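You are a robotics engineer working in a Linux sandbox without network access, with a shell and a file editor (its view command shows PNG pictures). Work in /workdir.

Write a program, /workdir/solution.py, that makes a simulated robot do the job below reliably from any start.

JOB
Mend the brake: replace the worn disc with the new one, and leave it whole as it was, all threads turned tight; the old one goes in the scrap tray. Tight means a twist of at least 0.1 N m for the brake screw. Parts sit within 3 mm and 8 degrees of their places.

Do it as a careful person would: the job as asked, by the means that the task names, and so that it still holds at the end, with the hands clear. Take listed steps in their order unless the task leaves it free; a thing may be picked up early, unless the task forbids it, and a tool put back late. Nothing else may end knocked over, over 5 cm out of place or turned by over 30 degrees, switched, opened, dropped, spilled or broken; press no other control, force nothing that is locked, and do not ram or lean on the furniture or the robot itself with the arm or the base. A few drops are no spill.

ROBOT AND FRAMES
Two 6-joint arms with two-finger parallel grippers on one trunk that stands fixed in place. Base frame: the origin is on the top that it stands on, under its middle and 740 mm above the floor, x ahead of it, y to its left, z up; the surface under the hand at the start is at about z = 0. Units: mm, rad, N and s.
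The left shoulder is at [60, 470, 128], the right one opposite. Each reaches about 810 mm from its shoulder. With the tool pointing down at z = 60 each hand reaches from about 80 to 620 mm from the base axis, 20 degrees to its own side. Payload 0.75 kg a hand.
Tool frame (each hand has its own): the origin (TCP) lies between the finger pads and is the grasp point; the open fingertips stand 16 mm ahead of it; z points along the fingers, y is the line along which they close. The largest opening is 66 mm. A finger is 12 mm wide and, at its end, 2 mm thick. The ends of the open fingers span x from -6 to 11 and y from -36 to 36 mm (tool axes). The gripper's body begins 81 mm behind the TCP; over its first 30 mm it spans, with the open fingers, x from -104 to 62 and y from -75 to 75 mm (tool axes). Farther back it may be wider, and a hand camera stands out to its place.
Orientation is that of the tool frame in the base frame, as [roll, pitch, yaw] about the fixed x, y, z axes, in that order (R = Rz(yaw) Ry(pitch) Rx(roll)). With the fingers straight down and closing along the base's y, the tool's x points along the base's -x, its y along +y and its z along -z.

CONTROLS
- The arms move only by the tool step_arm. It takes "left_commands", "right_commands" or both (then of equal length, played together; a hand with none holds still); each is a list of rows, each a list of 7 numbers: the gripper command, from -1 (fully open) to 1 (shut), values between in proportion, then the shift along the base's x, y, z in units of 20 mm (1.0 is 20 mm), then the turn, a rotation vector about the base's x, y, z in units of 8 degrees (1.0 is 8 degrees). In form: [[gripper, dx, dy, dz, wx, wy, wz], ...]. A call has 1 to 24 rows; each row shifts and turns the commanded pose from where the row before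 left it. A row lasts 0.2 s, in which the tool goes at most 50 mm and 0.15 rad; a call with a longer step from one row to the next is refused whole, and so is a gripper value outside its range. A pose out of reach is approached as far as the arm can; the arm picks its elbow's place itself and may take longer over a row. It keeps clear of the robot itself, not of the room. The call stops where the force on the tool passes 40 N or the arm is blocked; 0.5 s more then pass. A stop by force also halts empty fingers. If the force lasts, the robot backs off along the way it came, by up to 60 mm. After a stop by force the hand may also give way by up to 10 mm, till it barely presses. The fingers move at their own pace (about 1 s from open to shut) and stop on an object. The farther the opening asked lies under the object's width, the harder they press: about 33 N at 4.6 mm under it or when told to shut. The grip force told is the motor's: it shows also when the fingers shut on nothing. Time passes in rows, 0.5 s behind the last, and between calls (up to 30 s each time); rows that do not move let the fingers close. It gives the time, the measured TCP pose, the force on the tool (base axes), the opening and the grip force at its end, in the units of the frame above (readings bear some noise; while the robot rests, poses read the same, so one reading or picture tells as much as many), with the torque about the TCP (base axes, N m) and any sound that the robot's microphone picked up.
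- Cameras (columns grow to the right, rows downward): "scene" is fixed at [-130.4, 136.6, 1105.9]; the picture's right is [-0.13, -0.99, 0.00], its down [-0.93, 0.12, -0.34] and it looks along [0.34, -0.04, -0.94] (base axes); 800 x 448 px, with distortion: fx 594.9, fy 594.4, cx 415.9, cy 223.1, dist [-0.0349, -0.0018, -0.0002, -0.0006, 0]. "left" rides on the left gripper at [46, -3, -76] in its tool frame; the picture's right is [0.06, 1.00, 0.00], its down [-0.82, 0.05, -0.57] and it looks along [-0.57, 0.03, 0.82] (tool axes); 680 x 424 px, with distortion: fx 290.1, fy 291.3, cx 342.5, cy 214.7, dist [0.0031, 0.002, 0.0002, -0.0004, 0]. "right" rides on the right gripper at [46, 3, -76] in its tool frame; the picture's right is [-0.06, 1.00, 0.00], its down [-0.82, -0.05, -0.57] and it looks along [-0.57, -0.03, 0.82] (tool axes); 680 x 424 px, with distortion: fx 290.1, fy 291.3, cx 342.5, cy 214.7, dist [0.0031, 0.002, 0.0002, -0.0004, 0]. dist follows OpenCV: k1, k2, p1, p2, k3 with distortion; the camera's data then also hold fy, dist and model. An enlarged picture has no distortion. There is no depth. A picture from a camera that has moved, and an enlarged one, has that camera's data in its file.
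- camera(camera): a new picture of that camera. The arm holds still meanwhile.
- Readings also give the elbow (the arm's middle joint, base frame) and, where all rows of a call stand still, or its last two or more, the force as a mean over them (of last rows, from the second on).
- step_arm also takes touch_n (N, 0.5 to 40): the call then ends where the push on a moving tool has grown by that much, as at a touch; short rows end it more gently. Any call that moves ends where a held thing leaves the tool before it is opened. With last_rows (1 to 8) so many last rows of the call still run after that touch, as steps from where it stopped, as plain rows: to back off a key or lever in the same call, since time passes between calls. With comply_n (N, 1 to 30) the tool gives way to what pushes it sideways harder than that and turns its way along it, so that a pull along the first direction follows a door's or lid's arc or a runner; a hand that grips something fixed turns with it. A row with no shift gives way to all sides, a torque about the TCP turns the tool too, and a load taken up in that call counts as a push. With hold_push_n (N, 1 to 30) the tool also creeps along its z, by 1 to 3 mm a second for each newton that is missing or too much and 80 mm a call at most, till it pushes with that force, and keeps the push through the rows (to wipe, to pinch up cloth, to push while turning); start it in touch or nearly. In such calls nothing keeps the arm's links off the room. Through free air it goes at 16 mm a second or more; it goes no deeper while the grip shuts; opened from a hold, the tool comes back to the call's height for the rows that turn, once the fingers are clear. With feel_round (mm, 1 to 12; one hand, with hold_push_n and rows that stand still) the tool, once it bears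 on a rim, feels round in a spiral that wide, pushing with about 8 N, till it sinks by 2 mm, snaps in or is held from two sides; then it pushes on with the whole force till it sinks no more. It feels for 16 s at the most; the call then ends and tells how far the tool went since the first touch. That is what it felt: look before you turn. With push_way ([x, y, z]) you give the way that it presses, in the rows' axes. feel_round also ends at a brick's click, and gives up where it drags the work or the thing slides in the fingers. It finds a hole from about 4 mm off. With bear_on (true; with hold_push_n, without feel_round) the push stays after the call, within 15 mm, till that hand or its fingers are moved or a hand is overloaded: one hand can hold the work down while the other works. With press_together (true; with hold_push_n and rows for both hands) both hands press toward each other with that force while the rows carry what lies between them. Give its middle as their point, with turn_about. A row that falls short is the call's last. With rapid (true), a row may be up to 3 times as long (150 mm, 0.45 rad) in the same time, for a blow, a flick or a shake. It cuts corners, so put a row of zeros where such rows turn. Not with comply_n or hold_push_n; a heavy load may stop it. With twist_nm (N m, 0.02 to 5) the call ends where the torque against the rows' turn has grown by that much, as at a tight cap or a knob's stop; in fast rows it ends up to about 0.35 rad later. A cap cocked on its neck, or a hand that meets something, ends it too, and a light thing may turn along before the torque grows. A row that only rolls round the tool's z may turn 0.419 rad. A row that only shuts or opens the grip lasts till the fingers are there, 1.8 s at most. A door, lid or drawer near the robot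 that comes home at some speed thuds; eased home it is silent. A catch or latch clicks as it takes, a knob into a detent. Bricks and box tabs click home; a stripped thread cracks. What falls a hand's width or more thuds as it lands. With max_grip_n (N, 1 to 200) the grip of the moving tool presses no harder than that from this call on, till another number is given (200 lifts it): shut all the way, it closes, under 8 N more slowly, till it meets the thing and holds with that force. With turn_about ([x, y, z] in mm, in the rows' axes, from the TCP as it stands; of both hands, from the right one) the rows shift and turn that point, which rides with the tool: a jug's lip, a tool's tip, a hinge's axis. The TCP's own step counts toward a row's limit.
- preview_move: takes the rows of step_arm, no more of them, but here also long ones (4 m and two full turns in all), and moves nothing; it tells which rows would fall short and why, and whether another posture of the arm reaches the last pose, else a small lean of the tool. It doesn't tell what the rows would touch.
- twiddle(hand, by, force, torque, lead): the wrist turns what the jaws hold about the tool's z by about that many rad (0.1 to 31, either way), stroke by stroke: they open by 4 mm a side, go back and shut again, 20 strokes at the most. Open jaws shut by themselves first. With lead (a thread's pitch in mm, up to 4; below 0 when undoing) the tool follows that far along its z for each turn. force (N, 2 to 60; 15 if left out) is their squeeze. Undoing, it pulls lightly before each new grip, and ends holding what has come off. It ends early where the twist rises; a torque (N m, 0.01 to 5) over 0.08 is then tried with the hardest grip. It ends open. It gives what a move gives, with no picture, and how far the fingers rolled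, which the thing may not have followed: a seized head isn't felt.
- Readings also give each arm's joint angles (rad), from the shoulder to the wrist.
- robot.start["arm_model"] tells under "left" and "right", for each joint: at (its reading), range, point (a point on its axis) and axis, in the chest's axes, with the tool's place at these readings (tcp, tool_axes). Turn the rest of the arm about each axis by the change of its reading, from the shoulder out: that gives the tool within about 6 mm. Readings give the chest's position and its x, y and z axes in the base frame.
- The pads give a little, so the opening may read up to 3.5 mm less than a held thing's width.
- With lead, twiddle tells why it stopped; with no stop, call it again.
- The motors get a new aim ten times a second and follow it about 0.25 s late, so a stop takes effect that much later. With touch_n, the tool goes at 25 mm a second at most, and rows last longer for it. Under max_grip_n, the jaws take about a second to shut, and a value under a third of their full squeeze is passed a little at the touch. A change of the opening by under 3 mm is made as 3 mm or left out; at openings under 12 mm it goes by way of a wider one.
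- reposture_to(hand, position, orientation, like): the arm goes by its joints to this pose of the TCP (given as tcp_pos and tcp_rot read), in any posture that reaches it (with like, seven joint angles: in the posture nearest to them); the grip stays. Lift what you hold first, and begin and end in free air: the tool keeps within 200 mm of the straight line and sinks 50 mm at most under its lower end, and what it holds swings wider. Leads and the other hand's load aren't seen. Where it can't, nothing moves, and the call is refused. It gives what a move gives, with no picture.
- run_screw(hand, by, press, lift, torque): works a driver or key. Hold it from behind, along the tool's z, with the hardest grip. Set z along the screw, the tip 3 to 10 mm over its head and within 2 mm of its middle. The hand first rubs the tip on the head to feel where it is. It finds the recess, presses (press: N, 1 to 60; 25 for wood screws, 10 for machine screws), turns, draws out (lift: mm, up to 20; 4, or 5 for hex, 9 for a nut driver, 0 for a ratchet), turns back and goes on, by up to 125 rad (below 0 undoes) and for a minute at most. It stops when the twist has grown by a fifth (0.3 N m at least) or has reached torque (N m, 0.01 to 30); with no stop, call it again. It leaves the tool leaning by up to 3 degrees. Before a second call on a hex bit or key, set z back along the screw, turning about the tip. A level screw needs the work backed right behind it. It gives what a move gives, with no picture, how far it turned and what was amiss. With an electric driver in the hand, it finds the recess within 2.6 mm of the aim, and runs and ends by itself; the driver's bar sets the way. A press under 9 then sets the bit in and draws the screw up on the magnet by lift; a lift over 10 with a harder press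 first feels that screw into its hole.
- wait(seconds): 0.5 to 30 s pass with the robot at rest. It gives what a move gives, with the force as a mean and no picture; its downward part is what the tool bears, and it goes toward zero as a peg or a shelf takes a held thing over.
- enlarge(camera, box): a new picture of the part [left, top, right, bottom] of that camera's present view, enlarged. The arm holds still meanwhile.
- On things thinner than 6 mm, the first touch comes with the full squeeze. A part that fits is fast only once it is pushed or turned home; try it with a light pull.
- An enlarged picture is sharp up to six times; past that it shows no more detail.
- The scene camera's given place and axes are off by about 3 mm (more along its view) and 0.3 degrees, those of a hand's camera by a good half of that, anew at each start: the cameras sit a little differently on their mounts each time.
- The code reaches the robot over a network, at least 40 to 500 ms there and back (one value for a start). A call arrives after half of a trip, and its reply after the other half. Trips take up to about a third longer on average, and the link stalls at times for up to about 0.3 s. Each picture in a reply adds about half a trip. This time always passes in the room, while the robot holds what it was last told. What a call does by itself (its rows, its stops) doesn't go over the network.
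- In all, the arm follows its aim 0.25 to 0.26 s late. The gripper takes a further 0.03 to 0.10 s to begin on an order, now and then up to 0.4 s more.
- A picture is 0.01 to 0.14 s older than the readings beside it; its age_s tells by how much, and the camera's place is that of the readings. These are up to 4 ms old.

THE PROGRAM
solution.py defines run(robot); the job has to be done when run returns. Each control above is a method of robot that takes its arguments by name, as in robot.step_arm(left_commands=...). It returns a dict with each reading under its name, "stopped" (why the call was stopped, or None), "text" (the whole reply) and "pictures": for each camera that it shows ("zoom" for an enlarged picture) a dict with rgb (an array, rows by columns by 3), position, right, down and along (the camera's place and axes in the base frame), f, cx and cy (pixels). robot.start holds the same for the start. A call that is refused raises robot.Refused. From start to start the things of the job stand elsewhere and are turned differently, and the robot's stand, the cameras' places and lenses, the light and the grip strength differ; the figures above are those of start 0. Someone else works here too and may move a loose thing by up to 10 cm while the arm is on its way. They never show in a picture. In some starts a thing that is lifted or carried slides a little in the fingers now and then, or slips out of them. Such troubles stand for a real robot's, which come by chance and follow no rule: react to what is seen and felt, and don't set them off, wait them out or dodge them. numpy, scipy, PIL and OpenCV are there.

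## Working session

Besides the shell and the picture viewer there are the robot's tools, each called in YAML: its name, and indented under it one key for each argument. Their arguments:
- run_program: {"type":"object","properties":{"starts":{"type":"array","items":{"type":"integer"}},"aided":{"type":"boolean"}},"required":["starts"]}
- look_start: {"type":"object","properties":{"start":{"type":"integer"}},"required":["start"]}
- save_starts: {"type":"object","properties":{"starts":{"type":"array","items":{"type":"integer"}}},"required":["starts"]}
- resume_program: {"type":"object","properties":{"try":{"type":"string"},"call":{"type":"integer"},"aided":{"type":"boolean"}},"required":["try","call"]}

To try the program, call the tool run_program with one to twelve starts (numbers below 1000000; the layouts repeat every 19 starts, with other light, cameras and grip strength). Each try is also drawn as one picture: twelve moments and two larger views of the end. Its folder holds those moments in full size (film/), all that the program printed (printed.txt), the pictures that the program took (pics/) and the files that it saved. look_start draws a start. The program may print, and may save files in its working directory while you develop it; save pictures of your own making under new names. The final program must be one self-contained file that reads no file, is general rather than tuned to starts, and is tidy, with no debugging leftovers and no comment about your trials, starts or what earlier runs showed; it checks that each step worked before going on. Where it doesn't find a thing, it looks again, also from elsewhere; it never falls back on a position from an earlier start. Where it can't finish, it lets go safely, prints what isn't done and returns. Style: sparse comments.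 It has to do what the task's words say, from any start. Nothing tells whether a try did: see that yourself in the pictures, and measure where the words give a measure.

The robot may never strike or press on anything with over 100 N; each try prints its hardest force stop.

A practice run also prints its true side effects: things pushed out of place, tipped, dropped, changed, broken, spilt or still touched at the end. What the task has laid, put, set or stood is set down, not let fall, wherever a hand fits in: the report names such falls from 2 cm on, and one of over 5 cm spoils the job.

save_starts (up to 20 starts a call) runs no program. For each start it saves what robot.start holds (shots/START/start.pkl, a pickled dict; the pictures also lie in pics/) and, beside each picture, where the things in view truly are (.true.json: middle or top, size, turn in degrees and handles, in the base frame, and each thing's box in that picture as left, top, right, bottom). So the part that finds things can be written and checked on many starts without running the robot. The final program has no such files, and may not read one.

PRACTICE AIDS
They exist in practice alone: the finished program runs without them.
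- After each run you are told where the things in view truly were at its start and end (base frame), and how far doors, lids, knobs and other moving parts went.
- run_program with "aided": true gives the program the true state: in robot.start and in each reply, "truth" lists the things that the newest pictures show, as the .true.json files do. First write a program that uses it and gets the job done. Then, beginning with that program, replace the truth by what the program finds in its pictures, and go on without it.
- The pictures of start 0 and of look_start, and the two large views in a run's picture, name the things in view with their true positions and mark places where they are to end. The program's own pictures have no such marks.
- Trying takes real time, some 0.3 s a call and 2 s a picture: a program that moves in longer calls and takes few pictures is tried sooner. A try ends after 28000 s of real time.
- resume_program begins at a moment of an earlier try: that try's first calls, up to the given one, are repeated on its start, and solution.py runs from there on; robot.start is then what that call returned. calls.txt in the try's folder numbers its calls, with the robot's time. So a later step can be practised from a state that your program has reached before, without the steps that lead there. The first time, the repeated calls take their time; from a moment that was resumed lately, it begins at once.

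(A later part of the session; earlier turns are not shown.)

```bash
cd /workdir; cat dev/bench.py dev/screws.py dev/x20.py dev/dbg.py dev/note.py
```

```text
# ---------------------------------------------------------------- finding things

WORKSPACE = 430.0  # the things of the job lie within this distance of the trunk
LOOKOUTS = [(270, 230, 0), (270, 40, 0), (220, 330, 90), (140, 330, 150), (250, 150, -60)]  # x, outward, camera's azimuth


class Bench:
    """The arms, the cameras and what is known of the things on the table."""

    def __init__(self, robot):
        self.robot = robot
        self.arms = [Arm(robot, side) for side in ("left", "right")]
        self.scene = Camera(robot, "scene")
        self.motor = Thing("motor", WHOLE, (0, 0, 90), (8, 8, 8, 3, 3, 4), range(0, 180, 7),
                           by_colour("green", 103, 900, 7000), 0.55)
        self.driver = Thing("driver", DRIVER, (0, 0, 150), (8, 8, 8, 4, 4, 6), (0, -3, 3, -6, 6, -10, 10), driver_guesses, 0.5)
        self.new = Thing("new disc", DISC, (0, 0, 0), (8, 8, 6, 6, 6, 6), range(0, 90, 10), by_colour("orange", 12, 450, 3000, 10))
        self.tray = Thing("tray", TRAY, (0, 0, 25), (8, 8, 6, 2, 2, 6), range(0, 180, 7), by_colour("red", 18, 4000, 30000), 0.5)

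    def spot(self, thing, camera, view):
        """Look closer at whatever may be the thing in a wide view."""
        last = np.array([150.0, 0, 0]) if thing.T is None else thing.middle
        guesses = sorted((T for T in thing.guesses(view) if thing.off(T, 0) < WORKSPACE), key=lambda T: thing.off(T, last))
        for _ in range(3):
            if not guesses:
                break
            place = apply(guesses[0], thing.pivot)
            here = [T for T in guesses if thing.off(T, place) < 45]
            guesses = [T for T in guesses if thing.off(T, place) >= 45]
            close = camera.picture(np.vstack([apply(T, thing.corners) for T in here]), 1.3)
            T = thing.fit(close, [T for T in thing.guesses(close) if thing.off(T, place) < 45] or here, 16, turns=thing.turns)
            if T is not None:
                thing.T = T
                return True
        return False

    def lookouts(self):
        yield self.scene
        for x, out, azimuth in LOOKOUTS:
            for arm in self.arms:
                side = np.sign(arm.rest[1, 3])
                if not arm.load and arm.travel(hand_pose((x, side * out, 250), side * np.radians(azimuth)), 200):
                    yield arm
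                    self.park(arm)

    def find(self, *things):
        """Search with the fixed camera first, then with the hands' cameras from several places."""
        for camera in self.lookouts():
            view = camera.picture()
            things = [thing for thing in things if not self.spot(thing, camera, view)]
            if not things:
                if camera is not self.scene:
                    self.park(camera)
                return
        raise Failed("not found: " + ", ".join(thing.name for thing in things))

    def park(self, arm):
        arm.travel(arm.rest)

    def sight(self, arm, reach=0, others=()):
        """Correct an arm's readings by how its camera sees the motor."""
        M = self.motor.T
        view = arm.picture(apply(M, np.vstack([oblong(60, 50, 12), oblong(45, 31, 100)])), 1.05 + reach / 60)
        return self.align(arm, view, reach, others)

    def align(self, arm, view, reach, others=()):
        M = self.motor.T
        T = self.motor.fit(view, [M], reach, others, (0, -4, 4, -8, 8) if reach > 20 else (0,))
        if T is not None:
            arm.correct(M @ inv(T) @ arm.true)
            view.T = arm.eye
        return T is not None

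    def survey(self):
        for arm in self.arms:
            arm.begin()
        self.find(self.motor)
        self.motor.T = flat(*self.motor.middle[:2], 0, heading(self.motor.T))
        for arm in self.arms:
            for roll in (0.0, 1.2, -1.2):
                arm.travel(arm.stance(self.motor.middle + 22 * UP, np.array([0, 0, 110]), roll, 0.06))
                if self.sight(arm, 40) and self.sight(arm):
                    break
            else:
                raise Failed("the motor is not seen from the hand")
            self.park(arm)
        self.find(self.driver, self.new, self.tray)


# ---------------------------------------------------------------- the driver

ROLL = 2.9  # the wrist's travel either way in a stroke
ACROSS, ALONG = 119.0, 116.0  # where the two grips lie on the handle


def crosswise(depth, back=0.0, side=0.0):
    """A hand across the driver's waist, its fingertips depth past the axis, in the driver's frame."""
    R = rot((0, -back, 0)) @ np.c_[UP, (0, 1, 0), (-1, 0, 0)]
    return flat(0, 0, 0, side) @ pose((-depth, 0, ACROSS) - R @ (3.4, 0, TIP), R)


def room_beside(side):
    """The opening and depth with which the lower finger of a leaning hand clears the board and its rails."""
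    sin, cos = np.sin(abs(side)), np.cos(side)
    opening = 35 - 5 * sin
    outer = opening / 2 + 1.65
    board = (14.5 - outer * sin) / cos
    rail = 11 * cos - 20.5 * sin + (20.5 * cos + 11 * sin - outer) / 0.45
    return opening, min(10.0, board, rail)


def lengthwise(turn):
    """A hand that holds the driver from behind, its fingertips against the collar."""
    return flat(0, 0, 0, turn) @ pose((0, 0, ALONG + TIP), np.diag([1.0, -1.0, -1.0]))


class Screwing(Bench):
    def see_driver(self, arm, D, reach, slide=0, others=(), views=None):
        """The driver's pose near D. Its bands look alike from behind, so fits start all along it."""
        views, pivot = views or [arm.picture()], self.driver.pivot
        if reach:
            guesses = [spun(D, pivot, turn) for turn in np.radians([0, -3, 3, -6, 6] if reach > 15 else [0])]
            D = locate(views[0], DRIVER, guesses, self.driver.spread, others, reach, pivot)[0]
        T, share, count = best_fit(fit_pose(views, DRIVER, backed(D, z), (3, 3, 4, 2, 2, 6), others, (10, 8, 6, 4, 3, 2, 2), pivot)
                                   for z in np.arange(-slide, slide + 1, 3))
        log("  driver %.2f %d" % (share, count), apply(inv(arm.true) @ T, [(0, 0, 0), (0, 0, 150)]).ravel(), "roll %.0f" % np.degrees(heading(inv(D) @ T)), "w", arm.width, arm.reply["clock"])  # DEV
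        if share < 0.5 or count < 20:
            raise Failed("the driver is not where it should be")
        return T

    def grip_driver(self, arm, D, H, opening, others=()):
        """Close a hand across the driver from 70 mm off, looking on the way."""
        up = D[:3, 0]
        for back, reach, within in ((30, 25, 1.5), (0, 8, 1.0)):
            D = facing(self.see_driver(arm, D, reach, 0, others), up)
            arm.opening = opening
            arm.move(backed(D @ H, back + 3), 20)
            arm.settle(backed(D @ H, back), within, within, 2.5, 8)
        if not 19 < arm.grip(0) < 31:
            raise Failed("the driver was missed")
        arm.load, arm.hold = self.driver, inv(arm.true) @ D
        return D

    def pick_driver(self):
        D = facing(self.driver.T, UP)
        choices = [(abs(side) + 1.5 * back + 4 * (0.06 - spare) + np.linalg.norm(arm.rest[:3, 3] - D[:3, 3]) / 1000, arm, back, side)
                   for arm in self.arms for back in np.radians([0, 15, 30]) for side in np.radians(np.arange(-54, 55, 2))
                   for spare in (0.06, 0.01)
                   if all(arm.reach(backed(D @ crosswise(room_beside(side)[1], back, side), by), spare) is not None for by in (0, 70))]
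        if not choices:
            raise Failed("the driver is out of reach")
        _, arm, back, side = min(choices, key=lambda c: c[0])
        opening, depth = room_beside(side)
        H = crosswise(depth, back, side)
        log("pick", arm.side, np.degrees([back, side]), opening, depth)  # DEV
        arm.focus = FINGERTIPS
        arm.travel(backed(D @ H, 70))
        D = self.grip_driver(arm, D, H, opening)
        self.rack = D, back, side, arm.offset
        arm.move(raised(arm.true, 40), 15)
        arm.hold = inv(arm.true) @ self.see_driver(arm, arm.true @ arm.hold, 0)
        return arm

    def meeting(self, giver):
        """The driver's pose for passing it: midway, its handle toward one arm and its x toward the other."""
        side = np.sign(giver.rest[1, 3])
        x, z = unit(np.array([[0, side, 1.0], [0, -side, 1.0]]))
        return pose(np.array([235, 0, 260]) - 140 * z, np.c_[x, np.cross(z, x), z])

    def fetch_driver(self):
        giver = self.pick_driver()
        taker = self.arms[giver is self.arms[0]]
        P = self.meeting(giver)
        giver.hold = facing(giver.hold, -UP)
        giver.travel(P @ inv(giver.hold))
        up = -giver.true[:3, 2]
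        P = facing(self.see_driver(giver, giver.true @ giver.hold, 0), up)
        K = max((lengthwise(turn) for turn in (np.pi / 2, -np.pi / 2)), key=lambda K: (P @ K)[0, 0])
        fingers = [(inv(P) @ giver.true, finger_bulk(giver.width))]
        taker.opening, taker.focus = 50, FINGERTIPS
        taker.travel(backed(P @ K, 125), 250)
        for back, reach, within in ((85, 25, 1.5), (30, 8, 0.8), (0, 0, 0.8)):
            P = facing(self.see_driver(taker, P, reach, 9, [(P @ T, b) for T, b in fingers]), up)
            taker.move(backed(P @ K, back + 3), 20)
            taker.settle(backed(P @ K, back), within, 1.5, within * 1.2, 8)
            taker.opening = 42
        P = self.see_driver(taker, P, 0, 3, [(P @ T, b) for T, b in fingers])
        if not 19 < taker.grip(0) < 28:
            raise Failed("the driver was not taken over")
        self.robot.camera(camera="scene"); giver.picture()  # DEV
        taker.load, taker.hold, giver.load = self.driver, inv(taker.true) @ P, None
        giver.grip(48)
        giver.move(backed(giver.true, 55), 20)
        giver.travel(giver.rest, 200)
        taker.hold = inv(taker.true) @ self.see_driver(taker, taker.true @ taker.hold, 0, 6)
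        return taker

    def return_driver(self, holder):
        arm = self.arms[holder is self.arms[0]]
        _, back, side, _ = self.rack
        P, H = self.meeting(arm), crosswise(room_beside(side)[1], back)
        K = max((lengthwise(turn) for turn in (np.pi / 2, -np.pi / 2)), key=lambda K: (P @ K)[0, 0])
        holder.focus = FINGERTIPS
        holder.travel(P @ K)
        P = facing(holder.true @ holder.hold, (holder.true @ inv(K))[:3, 0])
        arm.opening, arm.focus = 48, FINGERTIPS
        arm.travel(backed(P @ H, 70), 220)
        self.grip_driver(arm, P, H, 38, [(holder.true, finger_bulk(holder.width))])
        holder.load = None
        holder.grip(44)
        holder.move(backed(holder.true, 115), 25)
        holder.travel(holder.rest, 250)
        self.lay_driver(arm)

    def lay_driver(self, arm):
        D, back, side, offset = self.rack
        opening, depth = room_beside(side)
        H = crosswise(depth, back, side)
        hold = facing(inv(arm.true) @ self.see_driver(arm, arm.true @ arm.hold, 0), inv(H)[:3, 0])
        arm.offset = offset
        T = D @ inv(hold)
        arm.travel(raised(T, 25))
        arm.settle(raised(T, 12), 1.5, 3, 1.5, 6)
        arm.follow([raised(T, z) for z in (8, 4, 0, -3)])
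        log("  laid", *arm.miss(T), arm.force)  # DEV
        arm.load = None
        arm.grip(opening)
        arm.move(backed(arm.true, 45), 15)
        self.driver.T = self.see_driver(arm, D, 10)
        self.park(arm)

    # ------------------------------------------------------------ strokes

    def watch_tip(self, arm, reach, slide=3):
        """See the driver in the hand and the motor behind it."""
        M = self.motor.T
        close = arm.picture(np.vstack([apply(M, oblong(55, 45, 76)), apply(arm.true @ arm.hold, (0, 0, 30))]), 1.1 + reach / 60)
        D = self.see_driver(arm, arm.true @ arm.hold, 0, slide, views=[arm.picture(), close])
        arm.hold = inv(arm.true) @ D
        arm.focus = arm.hold[:3, 3]
        return self.align(arm, close, reach, [(D, DRIVER)])

    def tip_from(self, arm, point):
        return apply(arm.true, arm.focus) - point

    def over(self, arm, point):
        R = arm.true[:3, :3]
        return pose(point - R @ arm.focus, R)

    def set_on(self, arm, point, way):
        arm.focus = arm.hold[:3, 3]
        arm.travel(raised(arm.stance(point, arm.focus, -way * ROLL), 18), 122)
        self.watch_tip(arm, 25)
        T = arm.stance(point, arm.focus, -way * ROLL)
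        arm.move(raised(T, 4))
        for reach in (6, 0):
            self.watch_tip(arm, reach)
            arm.settle(pose(point - T[:3, :3] @ arm.focus, T[:3, :3]), 0.6, 1.5, 1.5, 8)

    def stroke(self, arm, seat, way, force, **options):
        """Lower the bit by the shoulder alone, so that it keeps its place, press and turn."""
        J, base = arm.leverage, arm.q + arm.bias
        per_mm = 1 / J[2, 1]
        down = base + J[:3].T @ arm.true[:3, 2] * force / STIFFNESS
        down[1] += np.sign(-per_mm) * FRICTION_BAND[1] - self.tip_from(arm, seat)[2] * per_mm
        rolls = np.linspace(arm.q[5], way * arm.spin * ROLL, 16)
        aims = [(base + down) / 2, down] + [np.r_[down[:5], roll] for roll in rolls]
        arm.play([arm.forward(q) for q in aims], **options)
        return base, per_mm

    def draw_out(self, arm, base, per_mm, by, to):
        up = np.r_[base[:5], arm.q[5]]
        up[1] += np.sign(per_mm) * FRICTION_BAND[1] + by * per_mm
        rolls = np.linspace(arm.q[5], to, 2 + int(abs(to - arm.q[5]) / 0.41))
        ease = np.clip(to - arm.q[5], -0.06, 0.06)
        arm.play([arm.forward(np.r_[up[:5], roll]) for roll in [up[5] + ease] * 3 + list(rolls[1:])])

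    def drive(self, arm, end, way, count, rise=0.0):
        screw = apply(self.motor.T, (end * PITCH, 0, HEAD_TOP))
        self.set_on(arm, screw + (rise + 5) * UP, way)
        def rep(tag): log(tag, "tip", self.tip_from(arm, screw), "F", arm.force, "tw %.2f" % arm.twist, "q6 %.2f" % arm.q[5], "lean %.1f" % lean(arm.true), arm.stopped, arm.reply["clock"])
        for n in range(count):
            if np.hypot(*self.tip_from(arm, screw)[:2]) > 1.3:
                arm.settle(self.over(arm, screw + (rise + 5) * UP), 0.7, 2.5, 2.0, 6)
            rep("hover")
            hover = self.tip_from(arm, screw)[2]
            base, per_mm = self.stroke(arm, screw + (rise - 2) * UP, way, 6, **(dict(twist_nm=0.12) if way > 0 else {}))
            rep("TURNED")
            stopped = arm.stopped
            self.watch_tip(arm, 0); rep("seen  "); log("      truth", true_screw(screw))
            rise = np.clip(rise - 0.75 * way, 0, THREAD)
            self.draw_out(arm, base, per_mm, rise + 6 - hover, -way * arm.spin * ROLL)
            if stopped: break


class Job(Screwing):
    pass


def run(robot):
    job = Job(Spy(robot))
    job.survey()
    for t in (job.motor, job.driver, job.new, job.tray): log(t.name, t.middle, np.degrees(heading(t.T)), lean(t.T))
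    save("surveyed", job)
    arm = job.fetch_driver()
    save("taken", job)
    job.drive(arm, 1, -1, 3)
    job.drive(arm, 1, 1, 5, 2.25)
    job.return_driver(arm)


LOGF = open("log.txt", "w")
def log(*a): print(*a, file=LOGF, flush=True)
def true_screw(S):
    s = [t for t in truth(TRUTH[0], "brake screw") if np.linalg.norm(t["centre"][:2] - S[:2]) < 14] if "truth" in TRUTH[0] else []
    return (s[0]["centre"], s[0]["yaw"], s[0].get("tilt")) if s else None
TRUTH = [None]
class Spy:
    def __init__(self, robot): self.r = robot; self.start = robot.start; TRUTH[0] = robot.start
    @property
    def _n(self): return self.r._n
    def __getattr__(self, k):
        f = getattr(self.r, k)
        def g(*a, **kw):
            o = f(*a, **kw)
            if o.get("truth"): TRUTH[0] = o
            return o
        return g

SKIP = ("robot", "reply", "lens", "load", "guesses", "body")
def things_of(job): return {k: v for k, v in job.__dict__.items() if isinstance(v, Thing)}
def save(name, job):
    state = {k: v for k, v in job.__dict__.items() if k not in ("robot", "arms", "scene") and not isinstance(v, Thing)}
    arms = [({k: v for k, v in a.__dict__.items() if k not in SKIP}, [k for k, v in things_of(job).items() if v is a.load]) for a in job.arms]
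    start = {k: v for k, v in job.robot.start.items()}
    pickle.dump((state, arms, {k: v.T for k, v in things_of(job).items()}, start), open(name + ".pkl", "wb"))
    print("saved", name, "at", job.robot._n - 1 + BASE[0], "t", max(a.reply["clock"] for a in job.arms))
BASE = [0]
def load(robot, path, call=0):
    state, arms, things, start = pickle.load(open("/workdir/runs/" + path + ".pkl", "rb")); BASE[0] = call
    now = robot.start; robot = Spy(robot); robot.start = start
    job = Job(robot); job.__dict__.update(state)
    for k, T in things.items(): getattr(job, k).T = T
    for a, (d, held) in zip(job.arms, arms):
        a.__dict__.update(d); a.reply = now; a.load = getattr(job, held[0]) if held else None
        if a.side + "_tcp_pos" in now: a.take(now)
    return job


import pickle, json  # DEV
np.set_printoptions(precision=2, suppress=True, linewidth=170)  # DEV
VERBOSE = [0]; LOG = []
def note(arm, *a):
    if not a:
        LOG.append(dict(side=arm.side, t=arm.reply["clock"], aim=arm.solve(arm.aim, arm.q), q=arm.q, F=arm.force, M=np.array(arm.reply[arm.side+"_torque"]), J=arm.forward(arm.q, True)[1], tw=arm.twist, text=arm.reply["text"], w=arm.width, tip=arm.tip))
        extra = [l for l in arm.reply["text"].split("\n") if not l.startswith(("left_", "right_", "clock", "chest", "left joints allow", "right joints allow", "stops so far"))]
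        if extra or arm.stopped:
            print("   !!", arm.reply["clock"], arm.stopped, [l for l in extra if arm.stopped is None or arm.stopped not in l])
    elif VERBOSE[0] or a[0] == "unsettled":
        print("   settle", *a, "bias", arm.bias * 1000)
def show(arm, tag=""):
    print(tag, "t", arm.reply["clock"], "tip", arm.tip, "lean %.1f" % lean(arm.true), "F", arm.force, "tw %.2f" % arm.twist, "w", arm.width, arm.reply[arm.side + "_grasp_force"])
def truth(o, name):
    return [t for t in o["truth"] if t["name"] == name and "centre" in t]
```

```bash
cd /workdir; for s in 9 10 18; do echo "== $s"; cat runs/045_start$s/log.txt | cut -c1-200; done
```

```text
== 9
  fit motor 0.89 288 [169.37 -12.57  90.67] [ 8.1  -5.58  0.67] [-0.49 -0.87 85.47]
  fit motor 0.81 287 [176.61  -3.64  88.58] [ 7.24  8.93 -1.42] [ 1.17 -0.86  1.51]
  fit motor 0.88 527 [169.5  -12.33  90.9 ] [0.13 0.24 0.9 ] [ 0.45 -0.78 -0.36]
  fit motor 0.60 194 [185.78 -24.    85.4 ] [ 16.41 -11.43  -4.6 ] [-0.48 -0.5   7.16]
  fit motor 0.56 321 [169.28 -12.6   90.52] [-0.1  -0.03  0.52] [ 0.3  -0.52  0.01]
  fit driver 0.51 88 [216.43 295.39  25.71] [11.49 -1.84  1.71] [-8.79 -0.17 -0.26]
  fit new disc 1.00 204 [ 87.17 194.24  10.19] [ 4.72 -1.88  0.19] [ 0.45  0.07 -7.26]
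  fit tray 0.57 344 [ 113.21 -227.38   36.56] [-7.94 25.09 11.56] [ -0.24   0.03 141.62]
motor [169.37 -12.57  90.  ] 50.32543182090193 0.0
driver [216.43 295.39  25.71] 145.14856167614764 89.84817977543463
new disc [ 87.17 194.24  10.19] -30.720943247740394 0.4548100374222507
tray [ 113.21 -227.38   36.56] 85.62917961443776 0.18277682314344004
pick left [0. 0.] 35.0 10.0
  driver 0.49 53 [-106.38   25.48   71.83   42.4     6.4    71.7 ] roll 0 w 65.9 40.7
== 10
  fit motor 0.75 286 [131.24  52.52  87.91] [-2.75 -0.84 -2.09] [-0.4   1.24  1.31]
  fit motor 0.81 269 [128.83  62.2   92.  ] [-2.41  9.68  2.  ] [ 2.63 -0.39  1.97]
  fit motor 0.88 505 [131.24  52.43  89.9 ] [ 0.01 -0.1  -0.1 ] [ 0.47 -0.16 -0.01]
  fit motor 0.56 162 [139.9   43.32  80.97] [ 8.67 -9.21 -9.03] [-0.73  0.78  3.18]
  fit motor 0.56 286 [130.98  52.64  89.9 ] [-0.26  0.11 -0.1 ] [ 0.5  -0.34 -0.6 ]
  fit driver 0.74 127 [ -41.26 -281.08   36.44] [-0.66 13.53 12.44] [-176.5     4.2    -3.26]
  fit new disc 1.00 139 [  58.28 -204.62    8.36] [-1.81 -1.64 -1.64] [ 0.11 -0.1  40.65]
  fit tray 0.64 348 [ 91.75 238.32  28.03] [ 1.16 -0.5   3.03] [ 2.16  0.71 -1.7 ]
motor [131.24  52.52  90.  ] 67.81212467184079 0.0
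driver [ -41.26 -281.08   36.44] 149.90347805780442 87.80551756006537
new disc [  58.28 -204.62    8.36] 85.1152763876119 0.14415094664223427
tray [ 91.75 238.32  28.03] 84.84090405789253 2.276307779269263
pick right [  0. -54.] 30.954915028125264 -1.6273726182303516
  driver 0.68 63 [-100.13   -1.62  108.54   49.03  -10.8    95.68] roll 0 w 66.1 36.2
  driver 0.60 76 [-120.4    -0.41   46.81   29.56    1.45   49.6 ] roll -0 w 31.2 38.6
== 18
  fit motor 0.82 234 [110.41  39.55  92.64] [ 2.03 -3.6   2.64] [  0.09  -0.03 172.33]
  fit motor 0.77 242 [108.78  22.26  83.38] [ -1.64 -17.28  -6.62] [ 0.13  0.89 -0.08]
  fit motor 0.74 365 [110.53  39.49  89.49] [ 0.11 -0.06 -0.51] [ 0.14 -0.03  0.04]
  fit motor 0.73 219 [117.14  32.07  84.85] [ 6.73 -7.48 -5.15] [-1.98 -0.42 -0.45]
  fit motor 0.52 265 [109.67  39.49  87.53] [-0.74 -0.06 -2.47] [-1.17  1.11 -0.96]
  fit motor 0.91 439 [110.05  38.06  88.59] [-0.36 -1.48 -1.41] [-0.59  0.84  0.34]
  fit motor 0.92 726 [110.5   39.93  89.88] [ 0.09  0.38 -0.12] [-0.02  0.06  0.07]
  fit new disc 1.00 167 [264.88  24.49   3.27] [ 6.8  -7.83 -6.73] [ 0.05  1.07 -1.9 ]
  fit tray 0.60 316 [ 114.83 -250.39   22.85] [ -5.13 -19.22  -2.15] [-0.69  0.2  83.15]
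  fit driver 0.78 94 [201.59 321.56  31.37] [-4.5  -1.8   7.37] [ 8.8   1.28 -1.87]
motor [110.41  39.55  90.  ] 88.48697924900942 0.0
driver [201.59 321.56  31.37] -141.10138527248685 88.86500686959945
new disc [264.88  24.49   3.27] -55.155122505515656 1.0759605788517677
tray [ 114.83 -250.39   22.85] -1.9950533181248198 0.6551302208949606
pick left [0. 0.] 35.0 10.0
  driver 0.97 100 [-110.36   -4.35   87.87   38.96   -2.59   73.71] roll 3 w 66.1 65.2
  driver 0.92 122 [-115.4     0.57   36.74   34.6     0.23   36.74] roll 2 w 35.0 67.7
  driver 0.93 129 [-115.95    0.78    5.82   33.99    0.17   10.07] roll 2 w 25.5 72.9
  driver 0.96 130 [-116.22    0.4     7.16   33.74    0.19   10.45] roll 4 w 25.5 82.2
  driver 0.95 53 [-14.77 -12.42 244.7    1.86  -8.24  95.68] roll 1 w 50.0 91.5
  driver 0.76 65 [  4.77  -1.48 216.43   2.36  -0.43  66.45] roll 4 w 50.0 94.1
  driver 0.77 88 [ 10.57  -0.58 166.45   1.9   -0.55  16.7 ] roll 5 w 42.0 98.6
  driver 0.90 116 [  2.92   1.17 134.32  -0.51   0.31 -15.64] roll 8 w 42.0 104.8
  driver 0.97 63 [  1.65   0.35 133.16  -0.01  -0.38 -16.83] roll 1 w 22.8 106.3
  driver 0.94 163 [  3.46   0.57 134.56  -0.92  -0.34 -15.37] roll 1 w 22.8 128.2
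  fit motor 0.95 211 [108.65  39.51  90.71] [-1.76 -0.03  0.71] [-0.01  0.48 -0.26]
  driver 0.92 177 [  3.63   0.75 134.71  -1.04  -0.42 -15.21] roll 0 w 22.8 130.0
  fit motor 0.92 267 [111.08  39.85  91.99] [0.66 0.3  1.99] [ 0.24 -0.06 -0.06]
  driver 0.93 190 [  4.46   0.82 135.44  -1.55  -0.43 -14.44] roll -0 w 22.8 135.9
  fit motor 0.91 287 [110.49  39.22  90.04] [ 0.08 -0.33  0.04] [-0.07  0.08 -0.01]
hover tip [-0.02 -0.31  3.95] F [1.6 1.2 0.5] tw -0.10 q6 2.90 lean 19.6 None 142.6
TURNED tip [-5.99 -1.38 -3.31] F [-1.6 -8.6  4.9] tw 0.07 q6 -2.89 lean 19.7 None 146.9
  driver 0.90 159 [  2.24   0.58 136.86  -1.98  -0.32 -13.08] roll -1 w 22.8 146.9
  fit motor 0.85 283 [110.15  39.61  90.25] [-0.27  0.06  0.25] [ 0.2   0.18 -0.23]
seen   tip [-7.52 -3.03 -4.88] F [-1.6 -8.6  4.9] tw 0.07 q6 -2.89 lean 19.7 None 146.9
      truth ([113.0, 63.0, 96.0], -92.0, 0)
hover tip [ 0.19 -0.3   4.82] F [-1.5 -6.2 -4.1] tw 0.06 q6 2.89 lean 19.5 None 153.7
TURNED tip [ 1.97  2.86 -3.41] F [2.4 3.9 5.8] tw 0.04 q6 -2.88 lean 19.3 None 157.9
  driver 0.92 163 [  1.21  -1.12 135.85  -1.46  -0.19 -14.13] roll 0 w 22.8 157.9
  fit motor 0.85 263 [110.26  39.74  89.9 ] [-0.15  0.19 -0.1 ] [ 0.06 -0.   -0.07]
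seen   tip [ 0.38  2.29 -1.9 ] F [2.4 3.9 5.8] tw 0.04 q6 -2.88 lean 19.3 None 157.9
      truth ([113.0, 63.0, 96.0], -91.0, 0)
hover tip [-1.07  0.48 12.85] F [ 1.5  4.2 -1.2] tw -0.05 q6 2.89 lean 19.9 None 163.0
TURNED tip [-0.78  2.74 -3.29] F [ 2.6 -0.4  9.7] tw 0.07 q6 -2.88 lean 19.3 None 167.3
  driver 0.93 157 [  0.52  -0.25 132.76  -0.28  -0.19 -17.24] roll -0 w 22.4 167.3
  fit motor 0.89 278 [110.57  39.47  89.97] [ 0.16 -0.07 -0.03] [-0.01 -0.12  0.19]
seen   tip [ 0.34  1.17 -0.76] F [ 2.6 -0.4  9.7] tw 0.07 q6 -2.88 lean 19.2 None 167.3
      truth ([113.0, 63.0, 96.0], -91.0, 0)
  driver 0.87 130 [  0.32  -0.38 132.54  -0.12  -0.19 -17.46] roll 0 w 22.4 185.9
  fit motor 0.81 202 [110.46  39.46  88.89] [ 0.05 -0.09 -1.11] [ 0.03 -0.08  0.21]
  driver 0.90 147 [  0.2   -0.2  132.41  -0.04  -0.23 -17.59] roll 1 w 22.4 187.7
  fit motor 0.84 243 [110.31  39.84  90.84] [-0.11  0.29  0.84] [-0.06  0.2   0.01]
  driver 0.91 156 [  0.32  -0.25 132.5   -0.1   -0.23 -17.5 ] roll -0 w 22.4 191.0
  fit motor 0.82 261 [110.51  39.34  90.15] [ 0.1  -0.21  0.15] [-0.1  -0.03  0.03]
hover tip [0.17 0.32 7.28] F [0.7 1.  0.3] tw -0.01 q6 -2.89 lean 19.1 None 191.0
TURNED tip [ 0.02  0.57 -0.48] F [ 3.6  4.  13. ] tw -0.09 q6 2.89 lean 18.7 None 197.9
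  driver 0.98 188 [  0.15  -0.23 132.5   -0.1   -0.19 -17.5 ] roll -1 w 22.4 197.9
  fit motor 0.91 277 [110.67  39.18  89.77] [ 0.25 -0.37 -0.23] [-0.1   0.02 -0.03]
seen   tip [-0.21  0.77 -0.29] F [ 3.6  4.  13. ] tw -0.09 q6 2.89 lean 18.8 None 197.9
      truth ([113.0, 63.0, 96.0], -106.0, 0)
hover tip [-0.07  0.16 10.64] F [ 1.5  4.9 -0.6] tw 0.08 q6 -2.89 lean 19.1 None 203.0
TURNED tip [-7.49  4.35 -2.13] F [-3.1 -7.9 -5.6] tw 0.08 q6 2.67 lean 19.2 stopped in row 18 (right hand): the torque grew by the amount asked; the commanded pose is now the measured one 208.5
  driver 0.91 164 [  1.45  -0.09 133.32  -0.73  -0.16 -16.67] roll -0 w 22.4 208.5
  fit motor 0.88 200 [109.66  39.9   86.  ] [-0.76  0.35 -4.  ] [-0.61 -0.13 -0.16]
seen   tip [-7.06  5.43  1.41] F [-3.1 -7.9 -5.6] tw 0.08 q6 2.67 lean 19.6 stopped in row 18 (right hand): the torque grew by the amount asked; the commanded pose is now the measured one 208.5
      truth ([113.0, 63.0, 96.0], -106.0, 0)
  driver 0.47 34 [-116.64    4.61   77.54   33.35    2.95   78.36] roll -0 w 47.6 223.5
```

```bash
cd /workdir; ls runs | tail -20; for d in runs/044* runs/043*; do echo "== $d"; ls $d | head -20; done; grep -hE "hover|TURNED|seen|truth" runs/044*/log.txt 2>/dev/null | cut -c1-130 | head -70
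```

```text
033_start9
034_start9
035_start9
036_start1
037_start1
037_start18
037_start9
038_start18
038_start9
039_start9
040_start9
041_start9
042_start18
043_start18
044_start10
044_start18
044_start9
045_start10
045_start18
045_start9
== runs/044_start10
calls.txt
film
film.png
log.txt
pics
printed.txt
solution.py
surveyed.pkl
== runs/044_start18
calls.txt
film
film.png
log.txt
pics
printed.txt
solution.py
== runs/044_start9
calls.txt
film
film.png
log.txt
pics
printed.txt
solution.py
surveyed.pkl
== runs/043_start18
calls.txt
film
film.png
log.txt
near.pkl
pics
printed.txt
solution.py
```

```bash
cd /workdir; cut -c1-150 runs/043_start18/log.txt | head -70; ls runs/045_start18/pics | head -50
```

```text
[[ -0.09  -1.     0.02  -2.79]
 [ -1.     0.09  -0.02   2.05]
 [  0.01  -0.02  -1.   142.35]
 [  0.     0.     0.     1.  ]]
pose lean 15.001263174813692 [1.3  0.35 1.06 0.22 1.7  0.  ] True
both 0.75 0.73 tip [ -2.05   2.45 142.63] roll -96 hand [ 1.   -1.79 -0.16] [-0.8   0.19 -0.06]
   tip at [  0.85  -1.06 125.28] lean 14.7 (96.0, -92.0) 104.2 w 24.8
both 0.85 0.78 tip [ -2.46   2.4  142.57] roll -97 hand [-0.66  1.23  0.69] [ 0.39 -0.34 -0.1 ]
   tip at [  0.56   2.31 113.85] lean 14.6 (96.0, -92.0) 113.2 w 24.8
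both 0.87 0.83 tip [ -2.81   2.38 142.53] roll -97 hand [ 0.29  0.35 -0.24] [ 0.09 -0.04  0.01]
   tip at [  0.48  -0.05 106.46] lean 14.9 (96.0, -92.0) 118.5 w 24.8
press [ 7.28 10.08  6.47  0.7  -0.28  0.  ] 2.1768938550505785
down tip [  0.21   0.2  101.09] F [-0.2 -7.1  5.4] tw 0.02 dq [-0.25 12.2  -0.82 -0.19 -1.06] None 120.2
rolled -1 tip [  2.26  -0.38 100.68] F [ 0.  -7.2  3.4] tw 0.08 dq [ -0.35  20.56 -12.28  -2.84  11.35] None 124.1
both 0.84 0.74 tip [ -1.47   1.69 143.18] roll -97 hand [-0.19  0.19 -0.33] [ 0.13 -0.04  0.44]
   tip at [ 0.54 -0.81 99.83] lean 14.7 (97.0, 163.0) 124.1 w 24.5
up tip [-0.96 -0.12 99.72] F [ 1.8  6.8 -3.7] tw -0.01 dq [ 0.3  12.31  0.38 -5.15 -3.34] None 125.8
back tip [ -0.98   0.12 107.77] F [ 0.1  1.  -3.7] tw -0.05 dq [ 0.82 -6.25  1.66 -4.6  -1.37] None 129.7
down tip [-0.98 -0.83 96.15] F [-0.7 -7.3  0.1] tw -0.01 dq [ 2.39 22.46 -3.58 -3.94  1.01] None 130.7
rolled -1 tip [ 0.93 -1.61 95.76] F [ 0.1 -2.7  5.1] tw 0.04 dq [ 1.08 22.91 -2.16 -3.07  3.97] None 134.6
both 0.85 0.75 tip [ -1.85   0.85 143.71] roll -101 hand [ 0.08 -0.41  0.01] [0.   0.01 0.35]
   tip at [ 1.31 -2.54 95.49] lean 14.7 (97.0, 75.0) 134.6 w 23.1
up tip [  0.44  -2.27 105.59] F [-0.1  0.7 -3.2] tw -0.10 dq [ 2.37 -6.49  8.68 -5.3  -5.6 ] None 136.3
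back tip [ -0.46  -1.65 108.67] F [-0.5  0.  -3.3] tw -0.03 dq [ 2.08 -6.72 -1.49 -3.42  0.93] None 140.2
down tip [-0.2  -1.6  96.57] F [1.1 0.5 1.8] tw -0.09 dq [ 2.92 16.63  2.66 -5.17 -3.74] None 141.3
rolled -1 tip [ 0.53 -2.53 93.71] F [ 0.8 -1.9  1.6] tw 0.02 dq [ 2.89 26.68 -2.6  -5.12  1.37] None 145.2
both 0.86 0.65 tip [ -3.11  -0.22 145.36] roll -102 hand [-0.18  0.2   0.28] [-0.01  0.06 -0.43]
   tip at [ 0.99 -4.56 92.72] lean 14.7 (97.0, 75.0) 145.2 w 22.4
up tip [ -2.23  -3.95 104.98] F [ 0.5 -0.3 -4.5] tw 0.01 dq [  3.19  10.75 -19.24  -4.58   6.99] None 146.8
down tip [-2.01 -3.92 95.11] F [1.2 0.8 1.9] tw 0.05 dq [  2.36  28.75 -13.66  -3.82   1.65] None 147.9
rolled 1 tip [ 0.92 -3.41 92.35] F [-1.2 -2.2 -0.9] tw -0.04 dq [ 2.21 25.55 -0.31 -3.65 -1.47] None 151.8
both 0.87 0.70 tip [ -2.83  -0.17 144.42] roll -101 hand [ 0.08 -0.16 -0.12] [-0.26  0.04 -0.61]
   tip at [ 0.86 -3.05 93.14] lean 14.7 (97.0, 51.0) 151.8 w 22.4
up tip [  0.11  -2.47 103.77] F [ 1.   3.7 -1.8] tw 0.02 dq [ 2.16  3.03 -1.63 -4.71 -0.89] None 153.6
back tip [ -1.37  -3.76 108.46] F [ 1.6  5.8 -0.2] tw 0.05 dq [ 2.79 -3.91 -5.46 -4.25 -0.63] None 157.4
down tip [ 0.25 -4.59 96.41] F [0.9 1.6 1.6] tw 0.03 dq [ 4.4  15.56  4.69 -5.39 -5.75] None 158.5
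rolled 1 tip [ 0.61 -2.97 93.12] F [0.9 0.9 2.6] tw -0.07 dq [ 3.96 25.19 -0.41 -6.12 -2.43] None 162.4
both 0.88 0.71 tip [ -2.28  -0.21 143.71] roll -101 hand [-0.11 -0.03  0.11] [ 0.05  0.   -0.17]
   tip at [ 0.14 -2.93 93.94] lean 14.6 (97.0, 45.0) 162.4 w 22.4
up tip [  0.12  -3.13 105.56] F [ 0.3  3.7 -1.1] tw 0.08 dq [ 3.97 -2.01  2.7  -5.55 -2.72] None 164.1
back tip [ -2.55  -3.5  108.55] F [2.2 9.2 2.3] tw 0.04 dq [ 3.24 -1.9  -6.18 -4.4  -2.4 ] None 168.1
down tip [-0.27 -5.77 95.59] F [ 1.  -0.3  5.9] tw -0.00 dq [ 7.69 20.4   2.46 -5.69 -4.34] None 169.2
rolled 1 tip [ 0.87 -6.19 95.44] F [ 0.4 -2.1  4. ] tw -0.07 dq [ 5.89 25.27 -3.69  0.48  4.05] None 174.2
both 0.86 0.67 tip [ -2.38  -0.24 143.03] roll -101 hand [0.27 0.29 0.05] [ 0.03 -0.04  0.06]
   tip at [ 0.7  -5.79 96.17] lean 14.9 (97.0, 6.0) 174.2 w 22.4
up tip [  0.54  -4.32 104.94] F [-0.4  2.5 -3.2] tw 0.08 dq [ 6.52  5.15 -3.65 -4.67  4.16] None 175.9
back tip [ -0.46  -3.45 108.28] F [-0.2  0.6 -2.6] tw 0.06 dq [ 4.61  0.04 -6.7  -6.87  4.27] None 179.8
down tip [ 0.31 -4.21 96.39] F [-0.1 -2.2  0.9] tw 0.02 dq [ 3.83 20.22  2.92 -4.3  -2.49] None 180.8
rolled 1 tip [ 0.27 -2.56 93.9 ] F [-1.3 -7.6 -1.9] tw -0.04 dq [ 2.08 27.65 -0.89 -3.56 -1.02] None 184.7
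both 0.89 0.79 tip [ -2.21  -0.27 142.07] roll -101 hand [-0.03 -0.37  0.25] [-0.07  0.04 -0.04]
   tip at [ 0.53 -2.36 95.09] lean 14.7 (97.0, -56.0) 184.7 w 22.4
up tip [-0.39 -1.81 96.25] F [ 0.6  2.7 -2.3] tw 0.08 dq [ 1.82 29.1  -7.26 -4.03  1.29] None 186.4
000_left.json
000_left.png
000_right.json
000_right.png
000_scene.json
000_scene.png
003_scene.json
003_scene.png
004_zoom.json
004_zoom.png
008_zoom.json
008_zoom.png
009_zoom.json
009_zoom.png
016_zoom.json
016_zoom.png
017_zoom.json
017_zoom.png
021_zoom.json
021_zoom.png
022_zoom.json
022_zoom.png
027_scene.json
027_scene.png
028_zoom.json
028_zoom.png
029_zoom.json
029_zoom.png
034_left.json
034_left.png
035_zoom.json
035_zoom.png
043_left.json
043_left.png
046_left.json
046_left.png
052_left.json
052_left.png
057_left.json
057_left.png
062_right.json
062_right.png
066_right.json
066_right.png
072_right.json
072_right.png
080_right.json
080_right.png
082_scene.json
082_scene.png
```

```bash
cd /workdir
ls runs/045_start18/pics | grep png | tail -32 | tr '\n' ' '; cat dev/mont.py; sed -n 1,40p dev/dv.py
```

```text
052_left.png 057_left.png 062_right.png 066_right.png 072_right.png 080_right.png 082_scene.png 083_left.png 089_right.png 094_zoom.png 095_right.png 098_zoom.png 099_right.png 107_zoom.png 108_right.png 118_zoom.png 119_right.png 125_zoom.png 126_right.png 130_zoom.png 131_right.png 138_zoom.png 139_right.png 142_zoom.png 143_right.png 147_zoom.png 148_right.png 151_zoom.png 152_right.png 156_zoom.png 157_right.png 164_left.png import sys,glob
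from PIL import Image,ImageDraw
fs=[]
for a in sys.argv[2:]: fs+=sorted(glob.glob(a))
n=int(sys.argv[1]); w=1500//n if n>1 else 1200; 
ims=[Image.open(f).convert('RGB') for f in fs]
h=int(w*424/680)
im=Image.new('RGB',(w*n,h*((len(fs)+n-1)//n)))
for i,(f,x) in enumerate(zip(fs,ims)):
    s=min(w/x.width,h/x.height)
    x=x.resize((int(x.width*s),int(x.height*s)),Image.LANCZOS);ImageDraw.Draw(x).text((3,3),f.split('/')[-1],fill=(255,255,0))
    im.paste(x,((i%n)*w,(i//n)*h))
im.save('/workdir/pics/v.png')
import sys,json,glob,pickle,os
sys.path.insert(0,'/workdir/dev')
import numpy as np, cv2
from PIL import Image
np.set_printoptions(precision=2,suppress=True,linewidth=170)
def loadpic(f):
    f=f.replace('.png','').replace('.json','')
    d=json.load(open(f+'.json')); d['rgb']=np.array(Image.open(f+'.png').convert('RGB')); return d
def draw(V,view,items,scale=1):
    im=cv2.resize(view.rgb,None,fx=scale,fy=scale,interpolation=cv2.INTER_CUBIC)
    cols=[(255,0,0),(255,0,255),(0,255,255),(255,255,0),(0,0,255)]
    for j,(T,body) in enumerate(items):
        X,uv,n,o=V.edge_points(view,T,body,[x for k,x in enumerate(items) if k!=j],gap=4)
        for u in ((uv+.5)*scale-.5).round().astype(int): im[u[1],u[0]]=cols[j%5]; im[u[1],min(u[0]+1,im.shape[1]-1)]=cols[j%5]
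    return im
def mont(ims,n=2,w=700,f='/workdir/pics/v.png'):
    h=int(max(i.shape[0]*w/i.shape[1] for i in ims))
    out=np.zeros((h*((len(ims)+n-1)//n),w*n,3),np.uint8)
    for k,i in enumerate(ims):
        x=cv2.resize(i,(w,int(i.shape[0]*w/i.shape[1])),interpolation=cv2.INTER_AREA) if i.shape[1]!=w else i
        out[(k//n)*h:(k//n)*h+x.shape[0],(k%n)*w:(k%n+1)*w]=x
    Image.fromarray(out).save(f)
def fitdims(V,mk,d,keys,sets,reach=3,iters=4,verbose=True):
    """sets: list of [views, T]; joint fit of dims and poses by finite differences on matched edges"""
    from scipy.optimize import least_squares
    for it in range(iters):
        body=mk(d); data=[]
        for S in sets:
            S[1],s,c=V.fit_pose(S[0],body,S[1],(10,10,10,4,4,5),(reach,),pivot=(0,0,90))
            rows,r,J,w=V.fit_pose.last
            cols=[]
            for k in keys:
                d2=dict(d);d2[k]+=0.1;b2=mk(d2);col=[]
                for view,C,X,found,normal,trust,owner in rows:
                    Tc=V.inv(C)@S[1];uv=view.project(V.apply(Tc,X));dd=np.zeros(len(X))
                    for i in np.unique(owner):
                        if body[i].points.shape==b2[i].points.shape and np.allclose(body[i].points,b2[i].points): continue
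                        def sd(piece):
                            L=view.project(V.apply(Tc,piece.outline(Tc))).astype(np.float32)
                            return np.array([cv2.pointPolygonTest(L,(float(a),float(b)),True) for a,b in uv[owner==i]]),L.mean(0)
```

```bash
cd /workdir; P=runs/045_start18/pics; python dev/mont.py 2 $P/107_zoom.png $P/118_zoom.png $P/130_zoom.png $P/147_zoom.png $P/148_right.png $P/164_left.png
```

```text
(no output)
```

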